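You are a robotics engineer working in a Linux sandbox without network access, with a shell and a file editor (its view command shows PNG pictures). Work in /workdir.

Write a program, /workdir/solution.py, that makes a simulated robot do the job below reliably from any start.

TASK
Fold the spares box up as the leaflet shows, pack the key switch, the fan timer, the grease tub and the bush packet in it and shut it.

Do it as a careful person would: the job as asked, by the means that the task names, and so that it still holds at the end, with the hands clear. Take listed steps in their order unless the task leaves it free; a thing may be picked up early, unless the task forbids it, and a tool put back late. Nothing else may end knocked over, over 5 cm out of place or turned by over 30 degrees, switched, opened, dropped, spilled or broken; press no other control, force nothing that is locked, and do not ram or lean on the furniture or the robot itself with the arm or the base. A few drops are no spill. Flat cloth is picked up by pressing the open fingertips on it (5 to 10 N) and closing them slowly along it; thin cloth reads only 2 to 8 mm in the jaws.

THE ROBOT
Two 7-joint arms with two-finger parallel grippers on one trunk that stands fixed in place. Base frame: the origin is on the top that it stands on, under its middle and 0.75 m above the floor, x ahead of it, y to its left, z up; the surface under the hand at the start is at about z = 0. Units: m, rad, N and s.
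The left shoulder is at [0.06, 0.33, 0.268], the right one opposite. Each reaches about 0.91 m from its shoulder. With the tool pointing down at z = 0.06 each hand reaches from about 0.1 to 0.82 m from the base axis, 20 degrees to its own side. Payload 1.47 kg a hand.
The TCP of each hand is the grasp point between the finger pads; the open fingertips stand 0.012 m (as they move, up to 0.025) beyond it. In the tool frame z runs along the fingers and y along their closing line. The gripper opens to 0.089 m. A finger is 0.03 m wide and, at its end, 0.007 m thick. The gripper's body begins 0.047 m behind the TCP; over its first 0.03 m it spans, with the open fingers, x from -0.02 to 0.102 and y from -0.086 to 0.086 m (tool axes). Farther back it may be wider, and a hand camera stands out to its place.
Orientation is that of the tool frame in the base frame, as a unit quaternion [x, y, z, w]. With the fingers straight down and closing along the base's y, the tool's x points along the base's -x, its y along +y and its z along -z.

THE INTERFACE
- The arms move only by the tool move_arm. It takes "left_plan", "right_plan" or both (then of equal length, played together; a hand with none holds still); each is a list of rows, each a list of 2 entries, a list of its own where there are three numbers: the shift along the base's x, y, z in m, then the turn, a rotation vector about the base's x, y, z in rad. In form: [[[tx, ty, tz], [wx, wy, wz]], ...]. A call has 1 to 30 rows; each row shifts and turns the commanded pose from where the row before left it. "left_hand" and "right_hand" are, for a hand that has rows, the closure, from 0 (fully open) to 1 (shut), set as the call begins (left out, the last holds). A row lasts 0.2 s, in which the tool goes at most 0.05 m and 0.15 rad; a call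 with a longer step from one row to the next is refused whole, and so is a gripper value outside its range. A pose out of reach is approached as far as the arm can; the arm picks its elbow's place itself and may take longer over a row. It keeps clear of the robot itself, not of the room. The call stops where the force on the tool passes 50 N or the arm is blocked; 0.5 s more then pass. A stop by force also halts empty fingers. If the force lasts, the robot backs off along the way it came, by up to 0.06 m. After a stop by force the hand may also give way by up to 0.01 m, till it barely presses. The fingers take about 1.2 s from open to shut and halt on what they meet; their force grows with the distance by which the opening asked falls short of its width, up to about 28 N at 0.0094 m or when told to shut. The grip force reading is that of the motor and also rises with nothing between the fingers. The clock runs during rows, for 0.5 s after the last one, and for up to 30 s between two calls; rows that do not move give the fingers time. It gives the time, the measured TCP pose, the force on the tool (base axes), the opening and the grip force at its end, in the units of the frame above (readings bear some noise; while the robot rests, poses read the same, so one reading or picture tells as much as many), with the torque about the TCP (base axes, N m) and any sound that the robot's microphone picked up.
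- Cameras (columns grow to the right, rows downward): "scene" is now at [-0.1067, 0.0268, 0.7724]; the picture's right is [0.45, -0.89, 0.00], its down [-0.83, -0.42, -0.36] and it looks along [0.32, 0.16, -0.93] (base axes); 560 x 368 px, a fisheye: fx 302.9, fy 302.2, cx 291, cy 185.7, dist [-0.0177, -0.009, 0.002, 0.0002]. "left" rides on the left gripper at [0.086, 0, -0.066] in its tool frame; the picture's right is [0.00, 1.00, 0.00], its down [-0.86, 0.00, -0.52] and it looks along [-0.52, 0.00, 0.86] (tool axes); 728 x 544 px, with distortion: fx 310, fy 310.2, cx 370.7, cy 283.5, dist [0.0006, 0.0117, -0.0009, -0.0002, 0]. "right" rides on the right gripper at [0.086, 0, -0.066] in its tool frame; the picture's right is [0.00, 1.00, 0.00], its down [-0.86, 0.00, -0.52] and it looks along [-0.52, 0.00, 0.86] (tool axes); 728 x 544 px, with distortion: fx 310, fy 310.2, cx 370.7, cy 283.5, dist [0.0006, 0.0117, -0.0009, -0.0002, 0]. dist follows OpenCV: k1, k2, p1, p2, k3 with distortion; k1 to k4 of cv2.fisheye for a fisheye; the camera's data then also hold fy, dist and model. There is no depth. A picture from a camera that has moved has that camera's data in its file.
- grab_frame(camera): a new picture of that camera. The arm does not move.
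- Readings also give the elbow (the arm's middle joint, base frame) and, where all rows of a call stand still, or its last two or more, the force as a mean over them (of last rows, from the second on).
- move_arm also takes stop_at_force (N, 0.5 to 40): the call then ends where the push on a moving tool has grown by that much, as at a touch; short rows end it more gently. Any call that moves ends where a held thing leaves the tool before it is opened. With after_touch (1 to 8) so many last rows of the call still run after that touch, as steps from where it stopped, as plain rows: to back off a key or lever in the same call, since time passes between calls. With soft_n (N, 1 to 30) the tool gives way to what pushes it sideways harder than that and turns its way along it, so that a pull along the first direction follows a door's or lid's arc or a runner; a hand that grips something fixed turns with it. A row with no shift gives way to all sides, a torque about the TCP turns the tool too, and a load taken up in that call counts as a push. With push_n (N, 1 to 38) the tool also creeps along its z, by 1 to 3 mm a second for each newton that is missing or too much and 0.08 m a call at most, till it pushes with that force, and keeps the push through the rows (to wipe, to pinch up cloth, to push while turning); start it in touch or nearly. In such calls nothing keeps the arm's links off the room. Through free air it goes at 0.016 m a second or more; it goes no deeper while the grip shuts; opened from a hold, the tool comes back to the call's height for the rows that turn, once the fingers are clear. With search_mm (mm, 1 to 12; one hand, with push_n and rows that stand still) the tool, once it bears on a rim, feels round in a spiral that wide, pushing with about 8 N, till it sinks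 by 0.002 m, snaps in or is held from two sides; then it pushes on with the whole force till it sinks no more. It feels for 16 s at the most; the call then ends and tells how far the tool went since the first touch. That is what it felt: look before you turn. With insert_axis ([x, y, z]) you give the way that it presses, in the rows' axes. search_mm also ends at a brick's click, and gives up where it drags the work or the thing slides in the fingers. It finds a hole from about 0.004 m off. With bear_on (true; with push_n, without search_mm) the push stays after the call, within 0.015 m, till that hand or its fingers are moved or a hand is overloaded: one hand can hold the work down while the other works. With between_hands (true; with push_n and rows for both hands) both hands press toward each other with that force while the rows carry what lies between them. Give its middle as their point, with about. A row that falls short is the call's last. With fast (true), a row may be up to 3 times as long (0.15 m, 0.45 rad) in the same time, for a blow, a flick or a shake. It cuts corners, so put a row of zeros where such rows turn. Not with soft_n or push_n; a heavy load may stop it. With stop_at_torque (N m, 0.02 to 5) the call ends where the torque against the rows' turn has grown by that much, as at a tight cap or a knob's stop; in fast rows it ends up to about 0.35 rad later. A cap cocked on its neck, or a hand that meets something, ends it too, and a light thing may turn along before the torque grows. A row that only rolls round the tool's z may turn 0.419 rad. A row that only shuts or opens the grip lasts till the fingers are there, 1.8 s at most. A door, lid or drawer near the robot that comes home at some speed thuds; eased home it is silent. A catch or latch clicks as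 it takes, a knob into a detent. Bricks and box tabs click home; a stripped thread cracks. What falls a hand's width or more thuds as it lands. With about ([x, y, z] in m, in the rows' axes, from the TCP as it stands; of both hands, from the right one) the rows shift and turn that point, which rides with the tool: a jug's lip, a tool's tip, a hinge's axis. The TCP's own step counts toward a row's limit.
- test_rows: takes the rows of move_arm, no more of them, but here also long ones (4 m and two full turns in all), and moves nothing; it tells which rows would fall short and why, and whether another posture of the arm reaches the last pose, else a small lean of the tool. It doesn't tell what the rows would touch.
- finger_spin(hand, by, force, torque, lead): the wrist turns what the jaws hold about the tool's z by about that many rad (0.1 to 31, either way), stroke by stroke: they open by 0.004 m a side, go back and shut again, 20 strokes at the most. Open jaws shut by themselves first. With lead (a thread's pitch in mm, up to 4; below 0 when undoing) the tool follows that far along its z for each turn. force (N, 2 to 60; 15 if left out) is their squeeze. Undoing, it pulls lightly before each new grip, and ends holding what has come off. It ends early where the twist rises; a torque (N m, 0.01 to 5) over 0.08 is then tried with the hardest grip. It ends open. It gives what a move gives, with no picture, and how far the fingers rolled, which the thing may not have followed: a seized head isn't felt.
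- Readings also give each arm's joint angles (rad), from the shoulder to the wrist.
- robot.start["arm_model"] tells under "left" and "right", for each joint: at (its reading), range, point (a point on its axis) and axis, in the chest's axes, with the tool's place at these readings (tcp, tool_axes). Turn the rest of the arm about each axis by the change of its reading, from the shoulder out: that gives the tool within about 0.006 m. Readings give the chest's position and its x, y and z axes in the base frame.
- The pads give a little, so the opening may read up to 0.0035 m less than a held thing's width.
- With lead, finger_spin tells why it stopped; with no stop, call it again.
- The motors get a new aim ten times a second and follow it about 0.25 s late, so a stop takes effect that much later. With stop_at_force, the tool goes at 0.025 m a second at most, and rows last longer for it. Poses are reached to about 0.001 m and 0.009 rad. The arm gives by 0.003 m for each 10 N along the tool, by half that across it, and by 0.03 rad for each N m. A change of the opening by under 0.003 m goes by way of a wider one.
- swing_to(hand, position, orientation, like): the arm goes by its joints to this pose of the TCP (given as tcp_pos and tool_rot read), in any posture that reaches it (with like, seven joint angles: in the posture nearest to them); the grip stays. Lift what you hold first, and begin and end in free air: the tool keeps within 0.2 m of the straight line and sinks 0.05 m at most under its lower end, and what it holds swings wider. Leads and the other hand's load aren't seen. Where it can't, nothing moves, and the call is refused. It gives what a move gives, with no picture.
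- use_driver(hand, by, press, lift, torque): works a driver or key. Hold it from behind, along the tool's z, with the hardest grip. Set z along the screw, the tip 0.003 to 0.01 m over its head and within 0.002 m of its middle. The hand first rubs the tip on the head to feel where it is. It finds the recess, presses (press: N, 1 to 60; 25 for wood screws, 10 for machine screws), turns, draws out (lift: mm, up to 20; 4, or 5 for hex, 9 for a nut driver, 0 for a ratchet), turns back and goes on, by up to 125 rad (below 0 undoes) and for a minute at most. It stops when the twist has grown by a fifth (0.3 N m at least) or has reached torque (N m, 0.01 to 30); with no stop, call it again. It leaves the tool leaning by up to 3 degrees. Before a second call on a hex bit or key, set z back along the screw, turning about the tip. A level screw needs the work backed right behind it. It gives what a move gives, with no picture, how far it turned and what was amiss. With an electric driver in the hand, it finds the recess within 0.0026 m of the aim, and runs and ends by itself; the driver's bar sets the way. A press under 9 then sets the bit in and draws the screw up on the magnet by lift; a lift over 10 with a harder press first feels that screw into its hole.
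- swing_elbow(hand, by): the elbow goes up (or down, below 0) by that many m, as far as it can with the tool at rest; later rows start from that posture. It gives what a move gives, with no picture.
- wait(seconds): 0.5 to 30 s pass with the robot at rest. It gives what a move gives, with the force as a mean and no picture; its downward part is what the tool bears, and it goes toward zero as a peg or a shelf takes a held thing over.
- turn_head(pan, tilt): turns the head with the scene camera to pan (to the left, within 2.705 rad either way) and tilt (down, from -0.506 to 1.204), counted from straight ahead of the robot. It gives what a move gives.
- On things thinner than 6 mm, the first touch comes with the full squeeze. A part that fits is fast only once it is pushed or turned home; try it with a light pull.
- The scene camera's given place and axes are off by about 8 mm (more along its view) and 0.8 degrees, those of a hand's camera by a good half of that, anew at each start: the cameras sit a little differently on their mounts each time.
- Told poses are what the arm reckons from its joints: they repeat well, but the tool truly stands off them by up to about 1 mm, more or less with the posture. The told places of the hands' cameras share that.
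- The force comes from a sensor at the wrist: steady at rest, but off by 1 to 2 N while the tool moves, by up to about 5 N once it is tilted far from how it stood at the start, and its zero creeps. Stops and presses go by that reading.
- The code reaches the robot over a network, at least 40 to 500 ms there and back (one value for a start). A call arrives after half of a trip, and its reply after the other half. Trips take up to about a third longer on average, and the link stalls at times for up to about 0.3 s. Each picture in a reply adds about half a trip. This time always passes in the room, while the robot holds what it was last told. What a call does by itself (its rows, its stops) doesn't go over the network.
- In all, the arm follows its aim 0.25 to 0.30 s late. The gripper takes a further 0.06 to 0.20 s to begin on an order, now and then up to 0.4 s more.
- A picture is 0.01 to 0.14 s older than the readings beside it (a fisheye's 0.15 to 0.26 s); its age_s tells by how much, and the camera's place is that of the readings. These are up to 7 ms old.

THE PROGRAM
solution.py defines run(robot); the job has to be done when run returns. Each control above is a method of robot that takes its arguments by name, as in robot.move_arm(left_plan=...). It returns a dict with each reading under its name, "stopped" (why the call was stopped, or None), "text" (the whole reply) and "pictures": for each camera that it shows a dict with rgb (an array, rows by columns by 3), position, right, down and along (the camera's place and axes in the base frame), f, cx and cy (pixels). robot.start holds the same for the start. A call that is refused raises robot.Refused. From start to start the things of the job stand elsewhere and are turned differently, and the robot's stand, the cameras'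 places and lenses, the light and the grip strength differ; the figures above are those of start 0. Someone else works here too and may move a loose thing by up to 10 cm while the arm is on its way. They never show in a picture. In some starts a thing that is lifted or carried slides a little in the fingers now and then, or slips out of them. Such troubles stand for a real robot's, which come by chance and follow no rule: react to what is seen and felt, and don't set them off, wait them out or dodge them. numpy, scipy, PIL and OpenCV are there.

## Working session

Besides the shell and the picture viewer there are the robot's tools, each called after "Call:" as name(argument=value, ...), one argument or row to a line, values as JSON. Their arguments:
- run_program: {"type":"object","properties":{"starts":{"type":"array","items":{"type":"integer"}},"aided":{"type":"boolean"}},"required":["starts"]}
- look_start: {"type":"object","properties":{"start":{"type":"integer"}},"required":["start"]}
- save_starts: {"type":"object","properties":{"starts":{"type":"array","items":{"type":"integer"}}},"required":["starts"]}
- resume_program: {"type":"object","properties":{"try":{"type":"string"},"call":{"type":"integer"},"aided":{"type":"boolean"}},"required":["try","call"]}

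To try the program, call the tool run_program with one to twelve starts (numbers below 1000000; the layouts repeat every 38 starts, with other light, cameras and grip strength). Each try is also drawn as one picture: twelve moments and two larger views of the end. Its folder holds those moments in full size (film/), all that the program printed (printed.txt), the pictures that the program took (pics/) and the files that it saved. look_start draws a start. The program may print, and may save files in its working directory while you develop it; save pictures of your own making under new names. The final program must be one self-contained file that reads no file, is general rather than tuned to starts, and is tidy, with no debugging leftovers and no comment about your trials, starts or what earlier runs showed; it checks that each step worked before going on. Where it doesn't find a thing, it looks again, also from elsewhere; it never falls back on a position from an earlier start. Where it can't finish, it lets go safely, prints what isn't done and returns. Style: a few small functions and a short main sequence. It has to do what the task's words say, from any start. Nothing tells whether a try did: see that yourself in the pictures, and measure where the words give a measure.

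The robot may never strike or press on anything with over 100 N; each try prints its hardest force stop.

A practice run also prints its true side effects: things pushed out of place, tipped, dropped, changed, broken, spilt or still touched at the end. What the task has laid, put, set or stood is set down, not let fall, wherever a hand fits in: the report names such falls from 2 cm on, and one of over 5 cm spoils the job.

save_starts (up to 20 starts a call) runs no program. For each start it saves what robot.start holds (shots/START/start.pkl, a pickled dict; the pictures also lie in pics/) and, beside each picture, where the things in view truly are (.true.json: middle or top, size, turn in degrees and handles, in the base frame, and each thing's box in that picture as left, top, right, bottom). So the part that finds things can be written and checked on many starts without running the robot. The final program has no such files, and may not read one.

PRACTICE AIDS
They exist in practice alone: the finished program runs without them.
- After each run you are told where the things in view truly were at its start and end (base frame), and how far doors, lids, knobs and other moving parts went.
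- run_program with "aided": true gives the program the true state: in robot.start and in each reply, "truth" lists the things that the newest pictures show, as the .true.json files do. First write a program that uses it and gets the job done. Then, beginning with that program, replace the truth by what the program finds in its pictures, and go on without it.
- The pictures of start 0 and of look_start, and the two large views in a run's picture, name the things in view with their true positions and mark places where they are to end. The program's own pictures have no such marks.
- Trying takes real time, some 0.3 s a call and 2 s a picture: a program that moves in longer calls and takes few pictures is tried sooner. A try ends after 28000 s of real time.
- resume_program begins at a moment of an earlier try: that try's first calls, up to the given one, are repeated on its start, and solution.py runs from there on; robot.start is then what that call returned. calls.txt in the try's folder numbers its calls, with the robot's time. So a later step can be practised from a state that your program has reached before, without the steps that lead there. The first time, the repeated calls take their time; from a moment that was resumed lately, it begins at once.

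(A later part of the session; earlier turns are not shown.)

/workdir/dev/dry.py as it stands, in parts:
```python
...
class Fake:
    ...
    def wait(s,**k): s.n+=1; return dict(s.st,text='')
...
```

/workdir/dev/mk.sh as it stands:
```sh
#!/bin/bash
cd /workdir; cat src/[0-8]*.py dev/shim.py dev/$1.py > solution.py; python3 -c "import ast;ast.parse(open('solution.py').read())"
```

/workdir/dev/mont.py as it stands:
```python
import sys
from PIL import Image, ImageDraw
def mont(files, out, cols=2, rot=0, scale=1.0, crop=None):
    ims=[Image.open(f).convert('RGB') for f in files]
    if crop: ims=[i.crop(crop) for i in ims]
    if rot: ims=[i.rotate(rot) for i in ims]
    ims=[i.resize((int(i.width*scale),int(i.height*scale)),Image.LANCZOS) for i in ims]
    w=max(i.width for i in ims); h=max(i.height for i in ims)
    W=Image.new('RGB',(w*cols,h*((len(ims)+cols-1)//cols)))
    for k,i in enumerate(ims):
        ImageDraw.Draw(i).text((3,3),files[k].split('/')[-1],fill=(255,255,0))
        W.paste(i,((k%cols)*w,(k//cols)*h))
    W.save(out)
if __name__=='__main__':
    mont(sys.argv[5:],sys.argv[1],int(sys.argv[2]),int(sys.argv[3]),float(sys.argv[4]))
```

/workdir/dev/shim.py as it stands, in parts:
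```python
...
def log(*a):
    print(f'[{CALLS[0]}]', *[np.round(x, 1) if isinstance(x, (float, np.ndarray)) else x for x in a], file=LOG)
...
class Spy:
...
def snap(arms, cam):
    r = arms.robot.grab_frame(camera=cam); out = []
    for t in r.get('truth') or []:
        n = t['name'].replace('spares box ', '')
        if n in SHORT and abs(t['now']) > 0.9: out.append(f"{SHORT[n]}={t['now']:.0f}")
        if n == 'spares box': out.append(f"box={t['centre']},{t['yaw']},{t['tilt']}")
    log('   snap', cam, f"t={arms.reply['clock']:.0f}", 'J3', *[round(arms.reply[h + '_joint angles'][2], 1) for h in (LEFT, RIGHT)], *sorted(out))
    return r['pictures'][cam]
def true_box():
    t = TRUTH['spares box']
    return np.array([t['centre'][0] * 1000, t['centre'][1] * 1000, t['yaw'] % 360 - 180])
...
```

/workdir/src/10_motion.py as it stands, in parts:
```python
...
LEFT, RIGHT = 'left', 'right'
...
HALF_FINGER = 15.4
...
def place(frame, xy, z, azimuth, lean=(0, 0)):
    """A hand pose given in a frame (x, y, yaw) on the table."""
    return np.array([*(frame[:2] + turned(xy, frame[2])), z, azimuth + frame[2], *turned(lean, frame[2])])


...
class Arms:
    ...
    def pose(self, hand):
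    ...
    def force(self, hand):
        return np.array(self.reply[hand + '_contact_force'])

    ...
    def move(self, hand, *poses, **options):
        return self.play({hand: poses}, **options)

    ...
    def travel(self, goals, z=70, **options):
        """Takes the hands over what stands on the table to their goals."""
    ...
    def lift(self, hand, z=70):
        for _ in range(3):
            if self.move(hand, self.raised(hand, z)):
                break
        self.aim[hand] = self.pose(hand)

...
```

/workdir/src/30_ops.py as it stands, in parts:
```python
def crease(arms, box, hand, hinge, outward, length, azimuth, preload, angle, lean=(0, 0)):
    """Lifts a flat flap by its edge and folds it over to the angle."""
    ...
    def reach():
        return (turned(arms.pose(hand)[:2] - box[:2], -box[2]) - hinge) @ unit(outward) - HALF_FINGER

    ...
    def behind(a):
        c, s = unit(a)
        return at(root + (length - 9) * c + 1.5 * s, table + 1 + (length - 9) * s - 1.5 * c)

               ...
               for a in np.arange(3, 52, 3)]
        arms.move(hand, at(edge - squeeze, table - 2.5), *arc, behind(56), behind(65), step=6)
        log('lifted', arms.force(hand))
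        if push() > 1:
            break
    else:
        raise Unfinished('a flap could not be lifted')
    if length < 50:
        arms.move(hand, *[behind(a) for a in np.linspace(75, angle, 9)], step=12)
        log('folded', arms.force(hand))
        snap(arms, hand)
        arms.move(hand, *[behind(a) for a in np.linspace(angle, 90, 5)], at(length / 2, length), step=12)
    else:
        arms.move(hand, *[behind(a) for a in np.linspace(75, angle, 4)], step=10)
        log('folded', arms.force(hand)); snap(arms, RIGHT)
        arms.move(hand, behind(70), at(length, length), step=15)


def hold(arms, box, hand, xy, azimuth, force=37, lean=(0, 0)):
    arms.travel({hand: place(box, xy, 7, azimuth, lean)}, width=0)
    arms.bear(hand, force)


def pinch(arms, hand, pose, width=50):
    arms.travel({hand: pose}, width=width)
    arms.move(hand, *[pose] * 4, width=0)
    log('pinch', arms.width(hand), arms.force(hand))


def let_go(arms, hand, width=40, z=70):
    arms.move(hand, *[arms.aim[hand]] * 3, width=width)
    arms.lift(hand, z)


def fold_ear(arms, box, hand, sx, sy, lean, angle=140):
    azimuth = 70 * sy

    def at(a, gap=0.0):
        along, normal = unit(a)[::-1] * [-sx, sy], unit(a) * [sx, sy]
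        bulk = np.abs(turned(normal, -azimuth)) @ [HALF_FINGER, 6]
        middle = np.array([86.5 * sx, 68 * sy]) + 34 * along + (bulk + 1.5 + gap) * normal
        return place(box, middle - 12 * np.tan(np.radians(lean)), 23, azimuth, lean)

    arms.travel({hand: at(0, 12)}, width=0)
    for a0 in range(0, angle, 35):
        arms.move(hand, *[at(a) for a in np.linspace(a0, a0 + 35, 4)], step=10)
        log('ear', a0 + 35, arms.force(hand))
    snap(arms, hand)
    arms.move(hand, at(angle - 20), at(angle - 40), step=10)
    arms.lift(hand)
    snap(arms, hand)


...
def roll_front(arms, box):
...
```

Call:
resume_program(
  try="020_start2",
  call=132,
  aided=true,
)

```text
start 2: the program ran to its end; ended at 243 s after 36 calls; force stops 0; side effects: spares box is still touched; picture: runs/021_start2/film.png
truly, at the start (base frame, m): spares box middle [0.274, -0.196, 0.002], turned 178.0 degrees; key switch middle [0.286, 0.229, 0.022], turned -137.0 degrees; spares box inside top [0.274, -0.197, 0.003], turned 178.0 degrees; fan timer middle [0.358, 0.173, 0.024], turned -137.0 degrees; grease tub middle [0.291, 0.105, 0.022], turned -137.0 degrees; bush packet middle [0.218, 0.159, 0.019], turned -47.0 degrees; spares tray middle [0.294, 0.168, 0.007], turned -137.0 degrees; fan vane middle [0.442, -0.05, 0.655], turned 0.0 degrees; spares box inner wall middle [0.28, -0.05, 0.002], turned to 0.0 degrees (shut 90.0, open 0.0); spares box wall top middle [0.279, -0.075, 0.002], turned to -0.0 degrees (shut 90.0, open 0.0); fan vane middle [0.442, -0.12, 0.655], turned 0.0 degrees; spares box front wall middle [0.278, -0.101, 0.002], turned to -0.0 degrees (shut 90.0, open 0.0); fan vane middle [0.442, 0.02, 0.655], turned 0.0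 degrees; spares box left front ear middle [0.387, -0.104, 0.002], turned to -0.0 degrees (shut 90.0, open 0.0); rim cap middle [0.442, 0.09, 0.645], turned -90.0 degrees; fan vane middle [0.442, -0.19, 0.655], turned 0.0 degrees
truly, at the end (base frame, m): spares box middle [0.302, -0.192, 0.001], turned 179.0 degrees; key switch middle [0.286, 0.229, 0.022], turned -137.0 degrees; spares box inside top [0.302, -0.194, 0.003], turned 179.0 degrees; fan timer middle [0.358, 0.173, 0.024], turned -137.0 degrees; grease tub middle [0.291, 0.105, 0.022], turned -137.0 degrees; bush packet middle [0.218, 0.159, 0.019], turned -47.0 degrees; spares box wall top middle [0.303, -0.119, 0.044], turned to 143.4 degrees (shut 90.0, open 0.0); spares box back wall middle [0.301, -0.286, 0.001], turned to 0.3 degrees (shut 90.0, open 0.0); spares box front wall middle [0.303, -0.118, 0.024], turned to 84.6 degrees (shut 90.0, open 0.0); spares box inner wall middle [0.303, -0.134, 0.024], turned to 4.5 degrees (shut 90.0, open 0.0); spares box right back ear middle [0.225, -0.267, 0.033], turned to 72.7 degrees (shut 90.0, open 0.0); spares box left back ear middle [0.378, -0.268, 0.033], turned to 74.7 degrees (shut 90.0, open 0.0); spares box right side middle [0.204, -0.191, 0.021], turned to 60.2 degrees (shut 90.0, open 0.0); spares box left side middle [0.4, -0.193, 0.021], turned to 59.6 degrees (shut 90.0, open 0.0); spares box left front ear middle [0.393, -0.152, 0.025], turned to 162.9 degrees (shut 90.0, open 0.0); spares box right front ear middle [0.212, -0.15, 0.025], turned to 163.2 degrees (shut 90.0, open 0.0)
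truly, parts that move: spares box inner wall turns from 90 (shut) to 0 (open) degrees: 0 at the start, 0 to 14.1 on the way, 4.5 at the end; spares box wall top turns from 90 (shut) to 0 (open) degrees: -0 at the start, -0 to 146.3 on the way, 143.4 at the end; spares box front wall turns from 90 (shut) to 0 (open) degrees: -0 at the start, -0 to 110.3 on the way, 84.6 at the end; spares box left front ear turns from 90 (shut) to 0 (open) degrees: -0 at the start, -0 to 167.3 on the way, 162.9 at the end; spares box right side turns from 90 (shut) to 0 (open) degrees: 72.9 at the start, 58.6 to 72.9 on the way, 60.2 at the end; spares box right back ear turns from 90 (shut) to 0 (open) degrees: 72.8 at the start, 72.7 to 72.8 on the way, 72.7 at the end; spares box right front ear turns from 90 (shut) to 0 (open) degrees: 74.1 at the start, 74 to 167.4 on the way, 163.2 at the end; spares box back wall turns from 90 (shut) to 0 (open) degrees: -0 at the start, -0 to 0.3 on the way, 0.3 at the end
```

```bash
cd /workdir && cat runs/021_start2/log.txt; ls runs/021_start2/pics | grep png
```

```text
[3] roll 166 [ 0.   0.8 -0.4]
[4]    snap left t=217 J3 -1.9 -1.5 BEf=75 BEn=73 FEf=76 FEn=74 FW=51 IW=1 Sf=68 Sn=69 WT=9 box=[0.301, -0.192, 0.001],179.0,0
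[5] roll 145 [-0.3  1.3 -0.9]
[6]    snap left t=218 J3 -1.8 -1.5 BEf=75 BEn=73 FEf=79 FEn=80 FW=68 IW=2 Sf=67 Sn=67 WT=10 box=[0.302, -0.192, 0.001],179.0,0
[7] roll 126 [ 0.2  1.8 -0.7]
[8]    snap left t=220 J3 -1.9 -1.5 BEf=75 BEn=73 FEf=85 FEn=85 FW=80 IW=3 Sf=67 Sn=67 WT=12 box=[0.302, -0.192, 0.001],179.0,0
[9] roll 108 [-0.5  2.  -0.3]
[10]    snap left t=221 J3 -1.9 -1.5 BEf=75 BEn=73 FEf=94 FEn=94 FW=90 IW=4 Sf=67 Sn=67 WT=13 box=[0.302, -0.192, 0.001],179.0,0
[11] roll 93 [-0.2  2.9  2.7]
[12]    snap left t=223 J3 -2.0 -1.5 BEf=75 BEn=73 FEf=110 FEn=111 FW=98 IW=9 Sf=66 Sn=67 WT=21 box=[0.302, -0.192, 0.001],179.0,0
[13] roll 83 [0.6 2.2 4.6]
[14]    snap left t=226 J3 -1.9 -1.5 BEf=75 BEn=73 FEf=131 FEn=131 FW=105 IW=11 Sf=62 Sn=63 WT=28 box=[0.302, -0.192, 0.001],179.0,0
[15] roll 75 [0.5 2.9 4.7]
[16]    snap left t=227 J3 -1.9 -1.5 BEf=75 BEn=73 FEf=147 FEn=148 FW=110 IW=11 Sf=61 Sn=61 WT=34 box=[0.302, -0.192, 0.001],179.0,0
[17] roll 45 [ 0.3 -1.   5.3] 46.0 3.2
[18]    snap left t=229 J3 -1.8 -1.5 BEf=75 BEn=73 FEf=145 FEn=145 FW=110 IW=10 Sf=58 Sn=59 WT=47 box=[0.302, -0.192, 0.001],179.0,0
[19] roll 40 [ 0.6 -3.6  8.8] 42.0 4.8
[20]    snap left t=230 J3 -1.8 -1.5 BEf=75 BEn=73 FEf=151 FEn=151 FW=110 IW=10 Sf=59 Sn=59 WT=54 box=[0.302, -0.192, 0.001],179.0,0
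[21] roll 35 [ 0.1 -2.   5.1] 36.1 2.5
[22]    snap left t=232 J3 -1.8 -1.5 BEf=75 BEn=73 FEf=164 FEn=164 FW=104 IW=10 Sf=60 Sn=61 WT=88 box=[0.302, -0.192, 0.001],179.0,0
[23] roll 30 [-0.8 -1.6  5.1] 30.4 2.1
[24]    snap left t=233 J3 -1.8 -1.5 BEf=75 BEn=73 FEf=167 FEn=167 FW=103 IW=9 Sf=60 Sn=61 WT=104 box=[0.302, -0.192, 0.001],179.0,0
[25] roll 25 [ 0.1 -0.4  4.4] 26.0 2.9
[26]    snap left t=235 J3 -1.8 -1.5 BEf=75 BEn=73 FEf=167 FEn=167 FW=94 IW=7 Sf=60 Sn=61 WT=125 box=[0.302, -0.192, 0.001],179.0,0
[27] roll 20 [-0.6  1.6  7. ] 21.6 3.8
[28]    snap left t=236 J3 -1.8 -1.5 BEf=75 BEn=73 FEf=166 FEn=166 FW=92 IW=7 Sf=60 Sn=61 WT=136 box=[0.302, -0.192, 0.001],179.0,0
[29] roll 15 [ 0.   2.9 10.7] 20.0 10.1
[30]    snap left t=237 J3 -1.6 -1.5 BEf=75 BEn=73 FEf=164 FEn=164 FW=89 IW=5 Sf=60 Sn=61 WT=141 box=[0.302, -0.192, 0.001],179.0,0
[31] shut [-1.2  3.4 13.1] 18.7 24.8
[32]    snap left t=239 J3 -1.6 -1.5 BEf=75 BEn=73 FEf=163 FEn=163 FW=86 IW=1 Sf=60 Sn=60 WT=146 box=[0.302, -0.192, 0.001],179.0,0
[35]    snap right t=243 J3 -1.5 -1.5 BEf=75 BEn=73 FEf=163 FEn=163 FW=85 IW=4 Sf=60 Sn=60 WT=143 box=[0.302, -0.192, 0.001],179.0,0
[36]    snap left t=243 J3 -1.5 -1.5 BEf=75 BEn=73 FEf=163 FEn=163 FW=85 IW=4 Sf=60 Sn=60 WT=143 box=[0.302, -0.192, 0.001],179.0,0
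166_right.png
170_left.png
173_left.png
175_left.png
177_left.png
179_left.png
181_left.png
183_left.png
185_left.png
188_left.png
190_left.png
192_left.png
194_left.png
196_left.png
198_left.png
200_left.png
204_right.png
205_left.png
```

```bash
cd /workdir && P=runs/021_start2/pics; python3 dev/mont.py /tmp/m.png 3 0 0.75 $P/175_left.png $P/177_left.png $P/179_left.png $P/183_left.png $P/194_left.png $P/205_left.png
```

```text
(no output)
```

View /tmp/m.png

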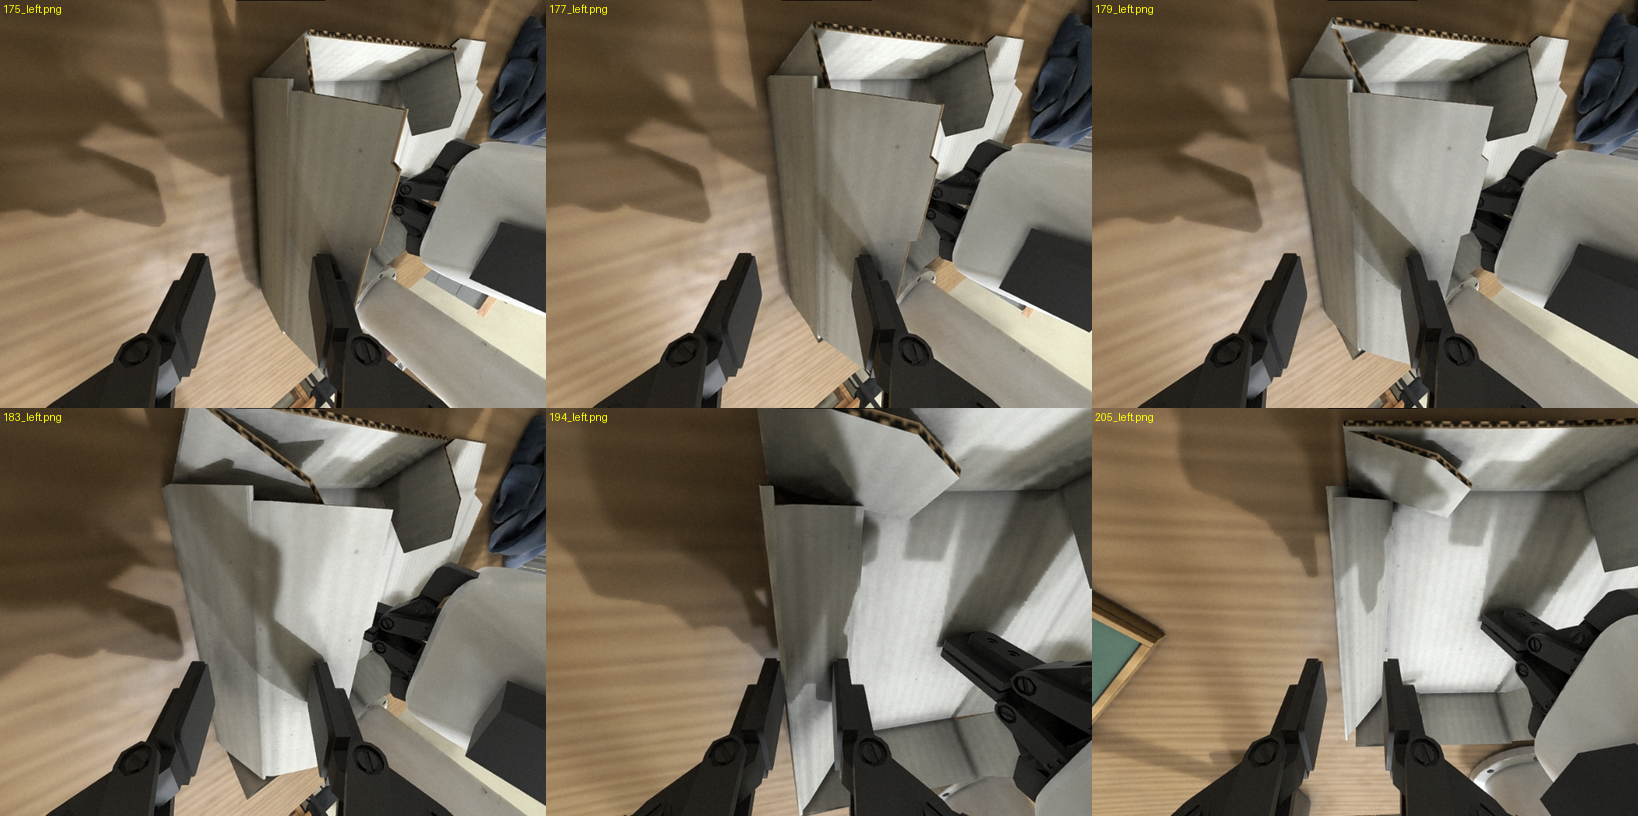

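```bash
cd /workdir && cat runs/018_start2/log.txt | cut -c1-170 | head -20; sed -n 1,30p runs/018_start2/calls.txt | tr '\n' ';'; echo; cat dev/e6.py dev/e7.py
```

```text
[2] [0.635, -0.456, 0.005, 2.491, 0.002, 1.105, -1.459] 6.6
[3] [0.475, -0.71, 0.012, 2.655, 0.014, 1.199, 0.48] 8.0
[7] press [-2.9  0.   7.7] [ 274.7 -195.9   -5.9   -2.1   -0.    -0.2]
[8] dragged [-3.3 -0.4  7.6] [ 294.6 -189.1   -6.7    0.1    0.1    0.2]
[9]   > stopped in row 2 (right hand): the held thing left the tool; the commanded pose is now the measured one
[11]    snap right t=18 J3 0.0 0.1 box=[0.292, -0.192, 0.002],178.0,0
[20] edge 0.4 1.9 5.6 6.8
[21] lifted [7.6 1.7 3.7]
[22] folded [3.7 1.5 8.1]
[23]    snap left t=42 J3 0.2 0.3 BEf=-4 FEf=-4 Sf=137 box=[0.294, -0.189, 0.001],179.0,0
[26]    snap left t=45 J3 0.2 0.3 Sf=71 box=[0.294, -0.189, 0.001],179.0,0
[41] edge 0.3 -0.7 8.7 4.3
[42] lifted [-18.7  -5.2  16.5]
[43] folded [-6.9 -1.6 10. ]
[44]    snap right t=80 J3 -0.4 -1.4 BEn=-11 FEn=-11 Sf=71 Sn=140 box=[0.298, -0.193, 0.002],179.0,0
[47]    snap right t=83 J3 -0.4 -1.0 Sf=71 Sn=72 box=[0.298, -0.194, 0.002],179.0,0
[58] ear [-6.1 -8.5  4.8] [ 242.3 -250.5   19.8  -71.2   24.    -3.3]
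[59]    snap right t=106 J3 -0.3 -0.9 BEn=17 BW=-6 FEn=-1 FW=2 Sf=71 Sn=112 box=[0.327, -0.166, 0.003],-173.0,1
[62]    snap right t=108 J3 -0.3 -0.8 BEn=7 FEn=-1 FW=1 Sf=71 Sn=72 box=[0.329, -0.168, 0.002],-171.0,0
[65] ear [0.1 0.2 0. ] [ 354.  -246.5   19.   -71.1   -0.3   -5. ]
1 5.3 s move_arm;2 6.6 s swing_to;3 8.0 s swing_to;4 10.5 s move_arm;5 11.5 s move_arm;6 12.9 s move_arm;7 13.8 s move_arm;8 15.7 s move_arm;9 16.7 s move_arm;10 17.8 s move_arm;11 17.9 s grab_frame;12 21.5 s move_arm;13 22.4 s move_arm;14 24.1 s move_arm;15 28.3 s move_arm;16 29.1 s move_arm;17 30.7 s move_arm;18 31.6 s move_arm;19 33.3 s move_arm;20 35.0 s move_arm;21 39.6 s move_arm;22 42.1 s move_arm;23 42.2 s grab_frame;24 44.4 s move_arm;25 45.4 s move_arm;26 45.5 s grab_frame;27 48.5 s move_arm;28 49.4 s move_arm;29 52.9 s move_arm;30 53.8 s move_arm;

def run(robot):
    arms = Arms(Spy(robot)); A = np.array
    rng = np.random.default_rng(int(robot.start['right_tcp_pos'][0] * 1e4))
    Z = 75
    for k in range(14):
        c = A([rng.uniform(240, 340), rng.uniform(-200, 170)])
        d = rng.uniform(-5, 185)
        gap = unit(d) * 105
        L = A([*(c + gap), Z, rng.choice([70, 45, 70]), 0, 0]); R = A([*(c - gap), Z, rng.choice([-70, -45, -70]), 0, 0])
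        if np.hypot(L[0] - 60, L[1] - 330) < 190 or np.hypot(R[0] - 60, R[1] + 330) < 190 or max(L[0], R[0]) > 425: continue
        arms.play({LEFT: [A([c[0], c[1] + 130, 110, L[3], 0, 0])], RIGHT: [A([c[0], c[1] - 130, 110, R[3], 0, 0])]}, width=0)
        for hand, other, P, Q in ((LEFT, RIGHT, L, R), (RIGHT, LEFT, R, L)):
            arms.play({LEFT: [L], RIGHT: [R]})
            goal = P.copy(); goal[:2] = Q[:2] + (P[:2] - Q[:2]) * 0.3
            arms.move(hand, goal, step=15)
            log('probe', hand, arms.pose(LEFT), arms.pose(RIGHT), np.linalg.norm(arms.pose(LEFT)[:2] - arms.pose(RIGHT)[:2]))
        arms.play({LEFT: [L], RIGHT: [R]})

def run(robot):
    arms = Arms(Spy(robot)); A = np.array
    arms.move(RIGHT, arms.raised(RIGHT, 15))
    for name, w, deep, step, opt in (('closed', 0, 4, 10, {}), ('closed push', 0, 0, 10, dict(push_n=12)), ('open push', 70, 0, 10, dict(push_n=12)), ('open light push', 70, 0, 10, dict(push_n=6)),
                              ('open slow', 70, 4, 3, {}), ('open light', 70, 2, 10, {})):
        arms.move(RIGHT, arms.raised(RIGHT, 15)); snap(arms, RIGHT); b = true_box()
        arms.aim[RIGHT] = arms.pose(RIGHT)
        z = -shortening(w)
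        arms.move(RIGHT, *[A([*b[:2], z + 9, 0, 0, 0])] * 6, width=w)
        arms.touch(RIGHT, A([*b[:2], z - 4, 0, 0, 0]))
        p = arms.pose(RIGHT); p[2] -= deep
        arms.move(RIGHT, p, p, p, **opt); out = []
        for d in ([30, 0], [0, -30], [-30, 0], [0, 30]) * 2:
            p = p + A([*d, 0, 0, 0, 0])
            if opt: p[2] = arms.aim[RIGHT][2]
            ok = arms.move(RIGHT, p, step=step, **opt); out.append(f"{'' if ok else 'X'}{arms.force(RIGHT).round().astype(int)}")
        log(name, *out, arms.pose(RIGHT))
    arms.move(RIGHT, arms.raised(RIGHT, 15)); snap(arms, RIGHT)
```

```bash
cd /workdir && cat > dev/e9.py <<'E'

def run(robot):
    arms = Arms(Spy(robot, 0)); A = np.array
    box = A([294, -189, -1.])
    hand = LEFT
    def at(r, z): return place(box, (86.5 + r + HALF_FINGER, 20), z, -180)
    arms.travel({hand: at(30, 36)})
    for z, dwell in ((18, 0), (18, 10), (13, 0), (9, 0), (5, 0), (5, 10), (1, 0)):
        arms.move(hand, at(0, 36), at(-18, 31), at(-30, 20), at(-32, z), step=10)
        if dwell: arms.reply.update(arms.robot.wait(seconds=dwell))
        log('press', z, dwell, arms.force(hand), arms.pose(hand)); snap(arms, hand)
        arms.move(hand, at(-28, 24), at(-15, 33), at(0, 36), at(30, 36), step=10)
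        snap(arms, hand)
    arms.reply.update(arms.robot.wait(seconds=25)); snap(arms, hand)
E
bash dev/mk.sh e9
```

```text
(no output)
```

Call:
resume_program(
  try="018_start2",
  call=26,
  aided=true,
)

```text
start 2: the program ran to its end; ended at 134 s after 34 calls; force stops 0; side effects: spares box is still touched; picture: runs/022_start2/film.png
truly, at the start (base frame, m): spares box middle [0.274, -0.196, 0.002], turned 178.0 degrees; key switch middle [0.286, 0.229, 0.022], turned -137.0 degrees; spares box inside top [0.274, -0.197, 0.003], turned 178.0 degrees; fan timer middle [0.358, 0.173, 0.024], turned -137.0 degrees; grease tub middle [0.291, 0.105, 0.022], turned -137.0 degrees; bush packet middle [0.218, 0.159, 0.019], turned -47.0 degrees; spares tray middle [0.294, 0.168, 0.007], turned -137.0 degrees; fan vane middle [0.442, -0.05, 0.655], turned 0.0 degrees; spares box inner wall middle [0.28, -0.05, 0.002], turned to 0.0 degrees (shut 90.0, open 0.0); spares box wall top middle [0.279, -0.075, 0.002], turned to -0.0 degrees (shut 90.0, open 0.0); fan vane middle [0.442, -0.12, 0.655], turned 0.0 degrees; spares box front wall middle [0.278, -0.101, 0.002], turned to -0.0 degrees (shut 90.0, open 0.0); fan vane middle [0.442, 0.02, 0.655], turned 0.0 degrees; spares box left front ear middle [0.387, -0.104, 0.002], turned to -0.0 degrees (shut 90.0, open 0.0); rim cap middle [0.442, 0.09, 0.645], turned -90.0 degrees; fan vane middle [0.442, -0.19, 0.655], turned 0.0 degrees
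truly, at the end (base frame, m): spares box middle [0.296, -0.188, 0.001], turned 179.0 degrees; key switch middle [0.286, 0.229, 0.022], turned -137.0 degrees; spares box inside top [0.296, -0.19, 0.003], turned 179.0 degrees; fan timer middle [0.358, 0.173, 0.024], turned -137.0 degrees; grease tub middle [0.291, 0.105, 0.022], turned -137.0 degrees; bush packet middle [0.218, 0.159, 0.019], turned -47.0 degrees; spares box left side middle [0.381, -0.189, 0.024], turned to 95.4 degrees (shut 90.0, open 0.0); spares box back wall middle [0.295, -0.282, 0.002], turned to 0.2 degrees (shut 90.0, open 0.0); spares box left front ear middle [0.401, -0.1, 0.026], turned to -42.7 degrees (shut 90.0, open 0.0); spares box right side middle [0.187, -0.187, 0.002], turned to 0.4 degrees (shut 90.0, open 0.0); spares box right back ear middle [0.186, -0.28, 0.002], turned to 0.6 degrees (shut 90.0, open 0.0); spares box left back ear middle [0.397, -0.276, 0.025], turned to -42.7 degrees (shut 90.0, open 0.0); spares box lid middle [0.294, -0.371, 0.002], turned to -0.2 degrees (shut 90.0, open 0.0); spares box front wall middle [0.298, -0.094, 0.002], turned to 0.0 degrees (shut 90.0, open 0.0); spares box right lid wing middle [0.195, -0.373, 0.002], turned to 0.0 degrees (shut 90.0, open 0.0); spares box right front ear middle [0.189, -0.09, 0.002], turned to -0.0 degrees (shut 90.0, open 0.0)
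truly, parts that move: spares box inner wall turns from 90 (shut) to 0 (open) degrees: 0 at the start, 0 to 0 on the way, -0 at the end; spares box wall top turns from 90 (shut) to 0 (open) degrees: -0 at the start, -0 to -0 on the way, -0 at the end; spares box front wall turns from 90 (shut) to 0 (open) degrees: -0 at the start, -0 to 0.1 on the way, 0 at the end; spares box left front ear turns from 90 (shut) to 0 (open) degrees: -0 at the start, -77 to -0 on the way, -42.7 at the end; spares box left side turns from 90 (shut) to 0 (open) degrees: 0 at the start, 0 to 160.4 on the way, 95.4 at the end; spares box back wall turns from 90 (shut) to 0 (open) degrees: -0 at the start, -0 to 0.2 on the way, 0.2 at the end; spares box left back ear turns from 90 (shut) to 0 (open) degrees: 0 at the start, -76.9 to 0.2 on the way, -42.7 at the end; spares box right side turns from 90 (shut) to 0 (open) degrees: 0 at the start, 0 to 0.4 on the way, 0.4 at the end
```

```bash
cd /workdir && cat runs/022_start2/log.txt
```

```text
[3] press 18 0 [7.5 1.2 7.7] [ 370.3 -170.    24.9 -180.7   -0.6   -0.2]
[4]    snap left t=50 J3 0.2 0.3 BEf=-11 FEf=-11 Sf=140 box=[0.294, -0.189, 0.001],179.0,0
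[6]    snap left t=53 J3 0.2 0.3 Sf=76 box=[0.294, -0.189, 0.001],179.0,0
[8] press 18 10 [6.5 1.1 6. ] [ 369.8 -170.    23.4 -180.8   -0.7   -0.2]
[9]    snap left t=66 J3 0.1 0.3 BEf=-20 FEf=-20 Sf=143 box=[0.295, -0.189, 0.001],179.0,0
[11]    snap left t=69 J3 0.1 0.3 BEf=-7 FEf=-7 Sf=85 box=[0.295, -0.189, 0.001],179.0,0
[12] press 13 0 [ 4.   5.7 14.2] [ 369.9 -169.7   22.8 -180.9   -0.6   -0.2]
[13]    snap left t=72 J3 0.2 0.3 BEf=-20 FEf=-20 Sf=144 box=[0.295, -0.189, 0.001],179.0,0
[15]    snap left t=74 J3 0.1 0.3 BEf=-8 FEf=-8 Sf=85 box=[0.295, -0.189, 0.001],179.0,0
[16] press 9 0 [ 3.5  6.1 17.7] [ 369.6 -170.7   21.4 -181.    -0.5   -0.1]
[17]    snap left t=77 J3 0.2 0.3 BEf=-25 FEf=-25 Sf=146 box=[0.295, -0.189, 0.001],179.0,0
[19]    snap left t=80 J3 0.2 0.3 BEf=-10 FEf=-10 Sf=86 box=[0.295, -0.189, 0.001],179.0,0
[20] press 5 0 [ 3.2  6.4 20.7] [ 370.4 -171.    19.8 -181.    -0.5    0. ]
[21]    snap left t=83 J3 0.2 0.3 BEf=-30 FEf=-30 Sf=148 box=[0.295, -0.189, 0.001],179.0,0
[23]    snap left t=86 J3 0.2 0.3 BEf=-15 FEf=-15 Sf=87 box=[0.295, -0.189, 0.001],179.0,0
[25] press 5 10 [ 2.4  3.9 13. ] [ 367.3 -170.6   14.3 -181.    -0.5    0. ]
[26]    snap left t=99 J3 0.1 0.3 BEf=-74 FEf=-74 Sf=159 box=[0.296, -0.189, 0.001],179.0,0
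[28]    snap left t=102 J3 0.2 0.3 BEf=-42 FEf=-42 Sf=95 box=[0.296, -0.189, 0.001],179.0,0
[29] press 1 0 [-0.4  7.  19.3] [ 366.5 -171.2   13.9 -181.1   -0.2   -0.1]
[30]    snap left t=105 J3 0.1 0.3 BEf=-77 FEf=-77 Sf=160 box=[0.296, -0.189, 0.001],179.0,0
[32]    snap left t=108 J3 0.1 0.3 BEf=-43 FEf=-43 Sf=95 box=[0.296, -0.189, 0.001],179.0,0
[34]    snap left t=134 J3 0.1 0.3 BEf=-43 FEf=-43 Sf=95 box=[0.296, -0.188, 0.001],179.0,0
```

```bash
cd /workdir && sed -n '/^def run/,$p' runs/019_start2/solution.py; cat runs/019_start2/log.txt | cut -c1-160; cat dev/dry.py
```

```text
def run(robot):
    arms = Arms(Spy(robot, 47)); A = np.array
    box = A([298, -194, -1.])
    arms.lift(LEFT)
    arms.travel({LEFT: place(box, (20, 100), 70, 90, (5, 12))})
    arms.travel({RIGHT: place(box, (-90, -100), 70, -70, (24, 0))})
    pinch(arms, LEFT, place(box, (-86.5, 45), 18, 90, (0, 12)))
    fold_ear(arms, box, RIGHT, -1, -1, (24, -3))
    let_go(arms, LEFT)
    pinch(arms, LEFT, place(box, (86.5, 45), 18, 90, (0, 12)))
    fold_ear(arms, box, RIGHT, 1, -1, (0, -8))
    let_go(arms, LEFT)
    arms.travel({LEFT: place(box, (100, 120), 70, 70, (0, 10))})
    pinch(arms, RIGHT, place(box, (86.5, -40), 18, -90, (0, -12)))
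    fold_ear(arms, box, LEFT, 1, 1, (0, 10))
    let_go(arms, RIGHT)
    pinch(arms, RIGHT, place(box, (-86.5, -20), 18, -90, (0, 0)))
    fold_ear(arms, box, LEFT, -1, 1, (8, 20))
    let_go(arms, RIGHT)
    arms.travel({LEFT: place(box, (0, 150), 150, 70, (0, 0))}); snap(arms, LEFT)
[56] pinch 2.9 [ 0.4 -0.1  0.8]
[59] ear 35 [ 0.2 -0.1  0.1]
[60] ear 70 [-0.7 -0.3  0.3]
[61] ear 105 [ 0.  -0.3  0.1]
[62] ear 140 [ 0.5  0.  -0.2]
[63]    snap right t=111 J3 -0.4 -0.9 BEn=142 Sn=89 box=[0.298, -0.193, 0.002],179.0,0
[66]    snap right t=113 J3 -0.4 -0.8 BEn=73 Sn=90 box=[0.298, -0.194, 0.002],179.0,0
[71] pinch 2.9 [-0.5 -0.2  0.9]
[74] ear 35 [ 1.7 -0.1  0.2]
[75] ear 70 [ 1.1 -0.8  0.3]
[76] ear 105 [ 0.2 -0.4  0.2]
[77] ear 140 [-0.1 -0.4  0.1]
[78]    snap right t=132 J3 -0.4 -0.9 BEf=146 BEn=73 Sf=90 box=[0.298, -0.194, 0.002],179.0,0
[81]    snap right t=134 J3 -0.4 -0.8 BEf=75 BEn=73 Sf=90 box=[0.298, -0.195, 0.002],179.0,0
[88] pinch 2.9 [0.1 0.  0. ]
[91] ear 35 [ 1.6  0.3 -0.3]
[92] ear 70 [ 0.4  1.1 -0.1]
[93] ear 105 [ 0.1  1.1 -0.1]
[94] ear 140 [-0.5  0.7 -0.6]
[95]    snap left t=155 J3 -0.4 -1.1 BEf=75 FEf=147 Sf=90 Sn=72 box=[0.297, -0.194, 0.002],179.0,0
[98]    snap left t=158 J3 -0.4 -1.1 BEf=75 BEn=73 FEf=76 Sf=90 box=[0.297, -0.194, 0.002],179.0,0
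[103] pinch 2.9 [ 0.5 -0.5  1.2]
[106] ear 35 [-1.6  0.3 -0.3]
[107] ear 70 [-0.9  1.1 -0.2]
[108] ear 105 [0.1 1.  0. ]
[109] ear 140 [0.5 0.7 0.1]
[110]    snap left t=177 J3 -0.3 -1.0 BEf=75 BEn=73 FEf=75 FEn=144 Sf=71 Sn=90 box=[0.298, -0.194, 0.002],179.0,0
[113]    snap left t=180 J3 -0.3 -1.0 BEf=75 BEn=73 FEf=75 FEn=74 Sn=90 box=[0.298, -0.194, 0.002],179.0,0
[118]    snap left t=186 J3 -0.5 -0.8 BEf=75 BEn=73 FEf=75 FEn=74 Sn=73 box=[0.299, -0.194, 0.002],179.0,0
"""Plays solution.py on a robot without physics and reports the least kinematic margins per call."""
import sys, pickle, json, glob, numpy as np, os
sys.path.insert(0,'/workdir/dev'); import kin
from scipy.spatial.transform import Rotation as Rot
from layouts import things
LIM=dict(arms=30,hands=0,ownL=30,ownR=30,pole=5,j4L=-3,j4R=-3,j7L=5,j7R=5)
class Fake:
    class Refused(Exception): pass
    def __init__(s,n,box=None):
        s.start=pickle.load(open(f'/workdir/shots/{n}/start.pkl','rb')); s.T=things(n); s.st=dict(s.start); s.n=0
        if box is not None: s.T['spares box']['centre'][:2]=[box[0]/1e3,box[1]/1e3]; s.T['spares box']['yaw']=box[2]+180
        s.start['truth']=list(s.T.values()); s.worst={}
    def pose(s,h): return np.array(s.st[h+'_tcp_pos']),Rot.from_quat(s.st[h+'_tool_rot']).as_matrix()
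    def move_arm(s,**kw):
        s.n+=1; n=len(kw.get('left_plan') or kw.get('right_plan')); assert n<=30; w={}
        stop='stop_at_force' in kw; s.st['clock']+=0.6+0.2*n
        for i in range(n):
            for h in ('left','right'):
                if h+'_plan' in kw:
                    d,r=map(np.array,kw[h+'_plan'][i]); assert np.linalg.norm(d)<=0.05 and np.linalg.norm(r)<=0.15,(d,r)
                    if stop: d=d*0.55
                    p,R=s.pose(h); s.st[h+'_tcp_pos']=list(p+d); s.st[h+'_tool_rot']=list((Rot.from_rotvec(r)*Rot.from_matrix(R)).as_quat())
                    if h+'_hand' in kw: s.st[h+'_width']=0.089*(1-kw[h+'_hand'])
            if i%2==0 or i==n-1:
                m=kin.check(s.pose('left'),s.pose('right'),s.st['left_width'],s.st['right_width'])
                for k,v in m.items(): w[k]=min(w.get(k,1e9),v)
        bad={k:round(v) for k,v in w.items() if v<LIM[k]}
        if bad: print('call',s.n,bad,*[np.round(s.pose(h)[0]*1e3) for h in ('left','right')],[f.name+':'+str(f.lineno) for f in __import__('traceback').extract_stack() if f.filename.endswith('solution.py')][:2])
        return dict(s.st,stopped='touch' if stop else None,text='',truth=[])
    def grab_frame(s,camera): s.n+=1; return dict(s.st,truth=[],pictures={camera:None})
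    def wait(s,**k): s.n+=1; return dict(s.st,text='')
    turn_head=swing_to=wait
if __name__=='__main__':
    os.chdir('/tmp'); sys.path.insert(0,'/workdir'); import solution
    class Yes(np.ndarray):
        def __matmul__(s,o): return 9.0
    solution.Arms.force=lambda s,h: np.zeros(3).view(Yes)
    f=Fake(int(sys.argv[1]),[float(x) for x in sys.argv[2:]] or None); solution.run(f); print('calls',f.n,'clock',f.st['clock'])
```

```bash
cd /workdir && python3 - <<'E'
s=open('src/30_ops.py').read()
s=s.replace('''        arms.move(hand, *[behind(a) for a in np.linspace(75, angle, 9)], step=12)
        log('folded', arms.force(hand))
        snap(arms, hand)
''','''        arms.move(hand, *[behind(a) for a in np.linspace(75, angle, 9)], step=12)
        asked = angle
        for _ in range(4):
            r, z = reach() - root, arms.pose(hand)[2] - table - 1
            held = np.degrees(np.arctan2(z, r)) + 2.5
            asked += np.clip(angle - held, -6, 6)
            log('held', held, asked, arms.force(hand))
            arms.move(hand, *[behind(asked)] * 5)
        snap(arms, hand)
''')
s=s.replace('''    for a0 in range(0, angle, 35):
        arms.move(hand, *[at(a) for a in np.linspace(a0, a0 + 35, 4)], step=10)
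        log('ear', a0 + 35, arms.force(hand))
''','''    arms.move(hand, *[at(a) for a in np.linspace(-10, angle, 14)], *[at(angle)] * 14, step=10)
''').replace("arms.travel({hand: at(0, 12)}, width=0)","arms.travel({hand: at(-18, 8)}, width=0)")
open('src/30_ops.py','w').write(s)
E
cat > dev/e9.py <<'E'

def run(robot):
    arms = Arms(Spy(robot, 11)); A = np.array
    box = A([292, -192, -2.])
    hold(arms, box, RIGHT, (-45, -45), -45)
    crease(arms, box, LEFT, A([86.5, 45]), 0, 44.5, -180, 9.5, 147)
    arms.lift(LEFT); snap(arms, LEFT)
    arms.travel({RIGHT: place(box, (-90, -20), 70, 0)})
    arms.travel({LEFT: place(box, (80, 70), 70, -90, (15, 5)), RIGHT: place(box, (-150, 30), 70, 90)})
    arms.travel({LEFT: place(box, (80, 70), 70, 70, (15, 5)), RIGHT: place(box, (-150, 30), 70, 180)})
    box = true_box()
    hold(arms, box, LEFT, (35, 50), 70, lean=(15, 3))
    crease(arms, box, RIGHT, A([-86.5, 40]), 180, 44.5, 180, 9.5, 147)
    arms.lift(RIGHT); snap(arms, RIGHT)
    box = true_box()
    arms.lift(LEFT)
    arms.travel({LEFT: place(box, (20, 100), 70, 90, (5, 12))})
    arms.travel({RIGHT: place(box, (-90, -100), 70, -70, (24, 0))})
    pinch(arms, LEFT, place(box, (-86.5, 45), 18, 90, (0, 12)))
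    fold_ear(arms, box, RIGHT, -1, -1, (24, -3))
    let_go(arms, LEFT)
    pinch(arms, LEFT, place(box, (86.5, 45), 18, 90, (0, 12)))
    fold_ear(arms, box, RIGHT, 1, -1, (0, -8))
    let_go(arms, LEFT)
    arms.travel({LEFT: place(box, (100, 120), 70, 70, (0, 10))})
    pinch(arms, RIGHT, place(box, (86.5, -40), 18, -90, (0, -12)))
    fold_ear(arms, box, LEFT, 1, 1, (0, 10))
    let_go(arms, RIGHT)
    pinch(arms, RIGHT, place(box, (-86.5, -20), 18, -90, (0, 0)))
    fold_ear(arms, box, LEFT, -1, 1, (8, 20))
    let_go(arms, RIGHT)
    arms.travel({LEFT: place(box, (0, 150), 150, 70, (0, 0))}); snap(arms, LEFT)
    box = true_box()
    hold(arms, box, RIGHT, (0, -45), -90, lean=(0, -10))
    crease(arms, box, LEFT, A([0, 71.5]), 90, 95.5, 90, 6.5, 95)
    snap(arms, RIGHT); box = true_box()
    roll_front(arms, box)
    let_go(arms, LEFT, 30); snap(arms, RIGHT); snap(arms, LEFT)
E
bash dev/mk.sh e9
```

```text
(no output)
```

Call:
resume_program(
  try="018_start2",
  call=11,
  aided=true,
)

```text
start 2: the program ran to its end; ended at 256 s after 153 calls; force stops 0; side effects: spares box is still touched; spares box inner is still touched; picture: runs/023_start2/film.png
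truly, at the start (base frame, m): spares box middle [0.274, -0.196, 0.002], turned 178.0 degrees; key switch middle [0.286, 0.229, 0.022], turned -137.0 degrees; spares box inside top [0.274, -0.197, 0.003], turned 178.0 degrees; fan timer middle [0.358, 0.173, 0.024], turned -137.0 degrees; grease tub middle [0.291, 0.105, 0.022], turned -137.0 degrees; bush packet middle [0.218, 0.159, 0.019], turned -47.0 degrees; spares tray middle [0.294, 0.168, 0.007], turned -137.0 degrees; fan vane middle [0.442, -0.05, 0.655], turned 0.0 degrees; spares box inner wall middle [0.28, -0.05, 0.002], turned to 0.0 degrees (shut 90.0, open 0.0); spares box wall top middle [0.279, -0.075, 0.002], turned to -0.0 degrees (shut 90.0, open 0.0); fan vane middle [0.442, -0.12, 0.655], turned 0.0 degrees; spares box front wall middle [0.278, -0.101, 0.002], turned to -0.0 degrees (shut 90.0, open 0.0); fan vane middle [0.442, 0.02, 0.655], turned 0.0 degrees; spares box left front ear middle [0.387, -0.104, 0.002], turned to -0.0 degrees (shut 90.0, open 0.0); rim cap middle [0.442, 0.09, 0.645], turned -90.0 degrees; fan vane middle [0.442, -0.19, 0.655], turned 0.0 degrees
truly, at the end (base frame, m): spares box middle [0.3, -0.192, 0.001], turned 180.0 degrees; key switch middle [0.286, 0.229, 0.022], turned -137.0 degrees; spares box inside top [0.3, -0.194, 0.003], turned 180.0 degrees; fan timer middle [0.358, 0.173, 0.024], turned -137.0 degrees; grease tub middle [0.291, 0.105, 0.022], turned -137.0 degrees; bush packet middle [0.218, 0.159, 0.019], turned -47.0 degrees; spares box inner wall middle [0.3, -0.141, 0.067], turned to 3.1 degrees (shut 90.0, open 0.0); spares box wall top middle [0.3, -0.123, 0.049], turned to 43.6 degrees (shut 90.0, open 0.0); spares box back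 wall middle [0.299, -0.286, 0.001], turned to 0.3 degrees (shut 90.0, open 0.0); spares box right back ear middle [0.235, -0.263, 0.027], turned to 81.3 degrees (shut 90.0, open 0.0); spares box front wall middle [0.3, -0.12, 0.024], turned to 89.8 degrees (shut 90.0, open 0.0); spares box left back ear middle [0.365, -0.265, 0.028], turned to 81.3 degrees (shut 90.0, open 0.0); spares box left front ear middle [0.362, -0.127, 0.028], turned to 95.1 degrees (shut 90.0, open 0.0); spares box right front ear middle [0.239, -0.125, 0.028], turned to 94.2 degrees (shut 90.0, open 0.0); spares box right side middle [0.21, -0.191, 0.024], turned to 82.0 degrees (shut 90.0, open 0.0); spares box left side middle [0.39, -0.193, 0.024], turned to 80.8 degrees (shut 90.0, open 0.0)
truly, parts that move: spares box inner wall turns from 90 (shut) to 0 (open) degrees: 0 at the start, 0 to 12.3 on the way, 3.1 at the end; spares box wall top turns from 90 (shut) to 0 (open) degrees: -0 at the start, -0 to 63.7 on the way, 43.6 at the end; spares box front wall turns from 90 (shut) to 0 (open) degrees: -0 at the start, -0 to 97 on the way, 89.8 at the end; spares box left front ear turns from 90 (shut) to 0 (open) degrees: -0 at the start, -26.3 to 147.7 on the way, 95.1 at the end; spares box left side turns from 90 (shut) to 0 (open) degrees: 0 at the start, 0 to 145.7 on the way, 80.8 at the end; spares box back wall turns from 90 (shut) to 0 (open) degrees: -0 at the start, -0.1 to 0.3 on the way, 0.3 at the end; spares box left back ear turns from 90 (shut) to 0 (open) degrees: 0 at the start, -26.2 to 144.7 on the way, 81.3 at the end; spares box right side turns from 90 (shut) to 0 (open) degrees: 0 at the start, 0 to 144.6 on the way, 82 at the end
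```

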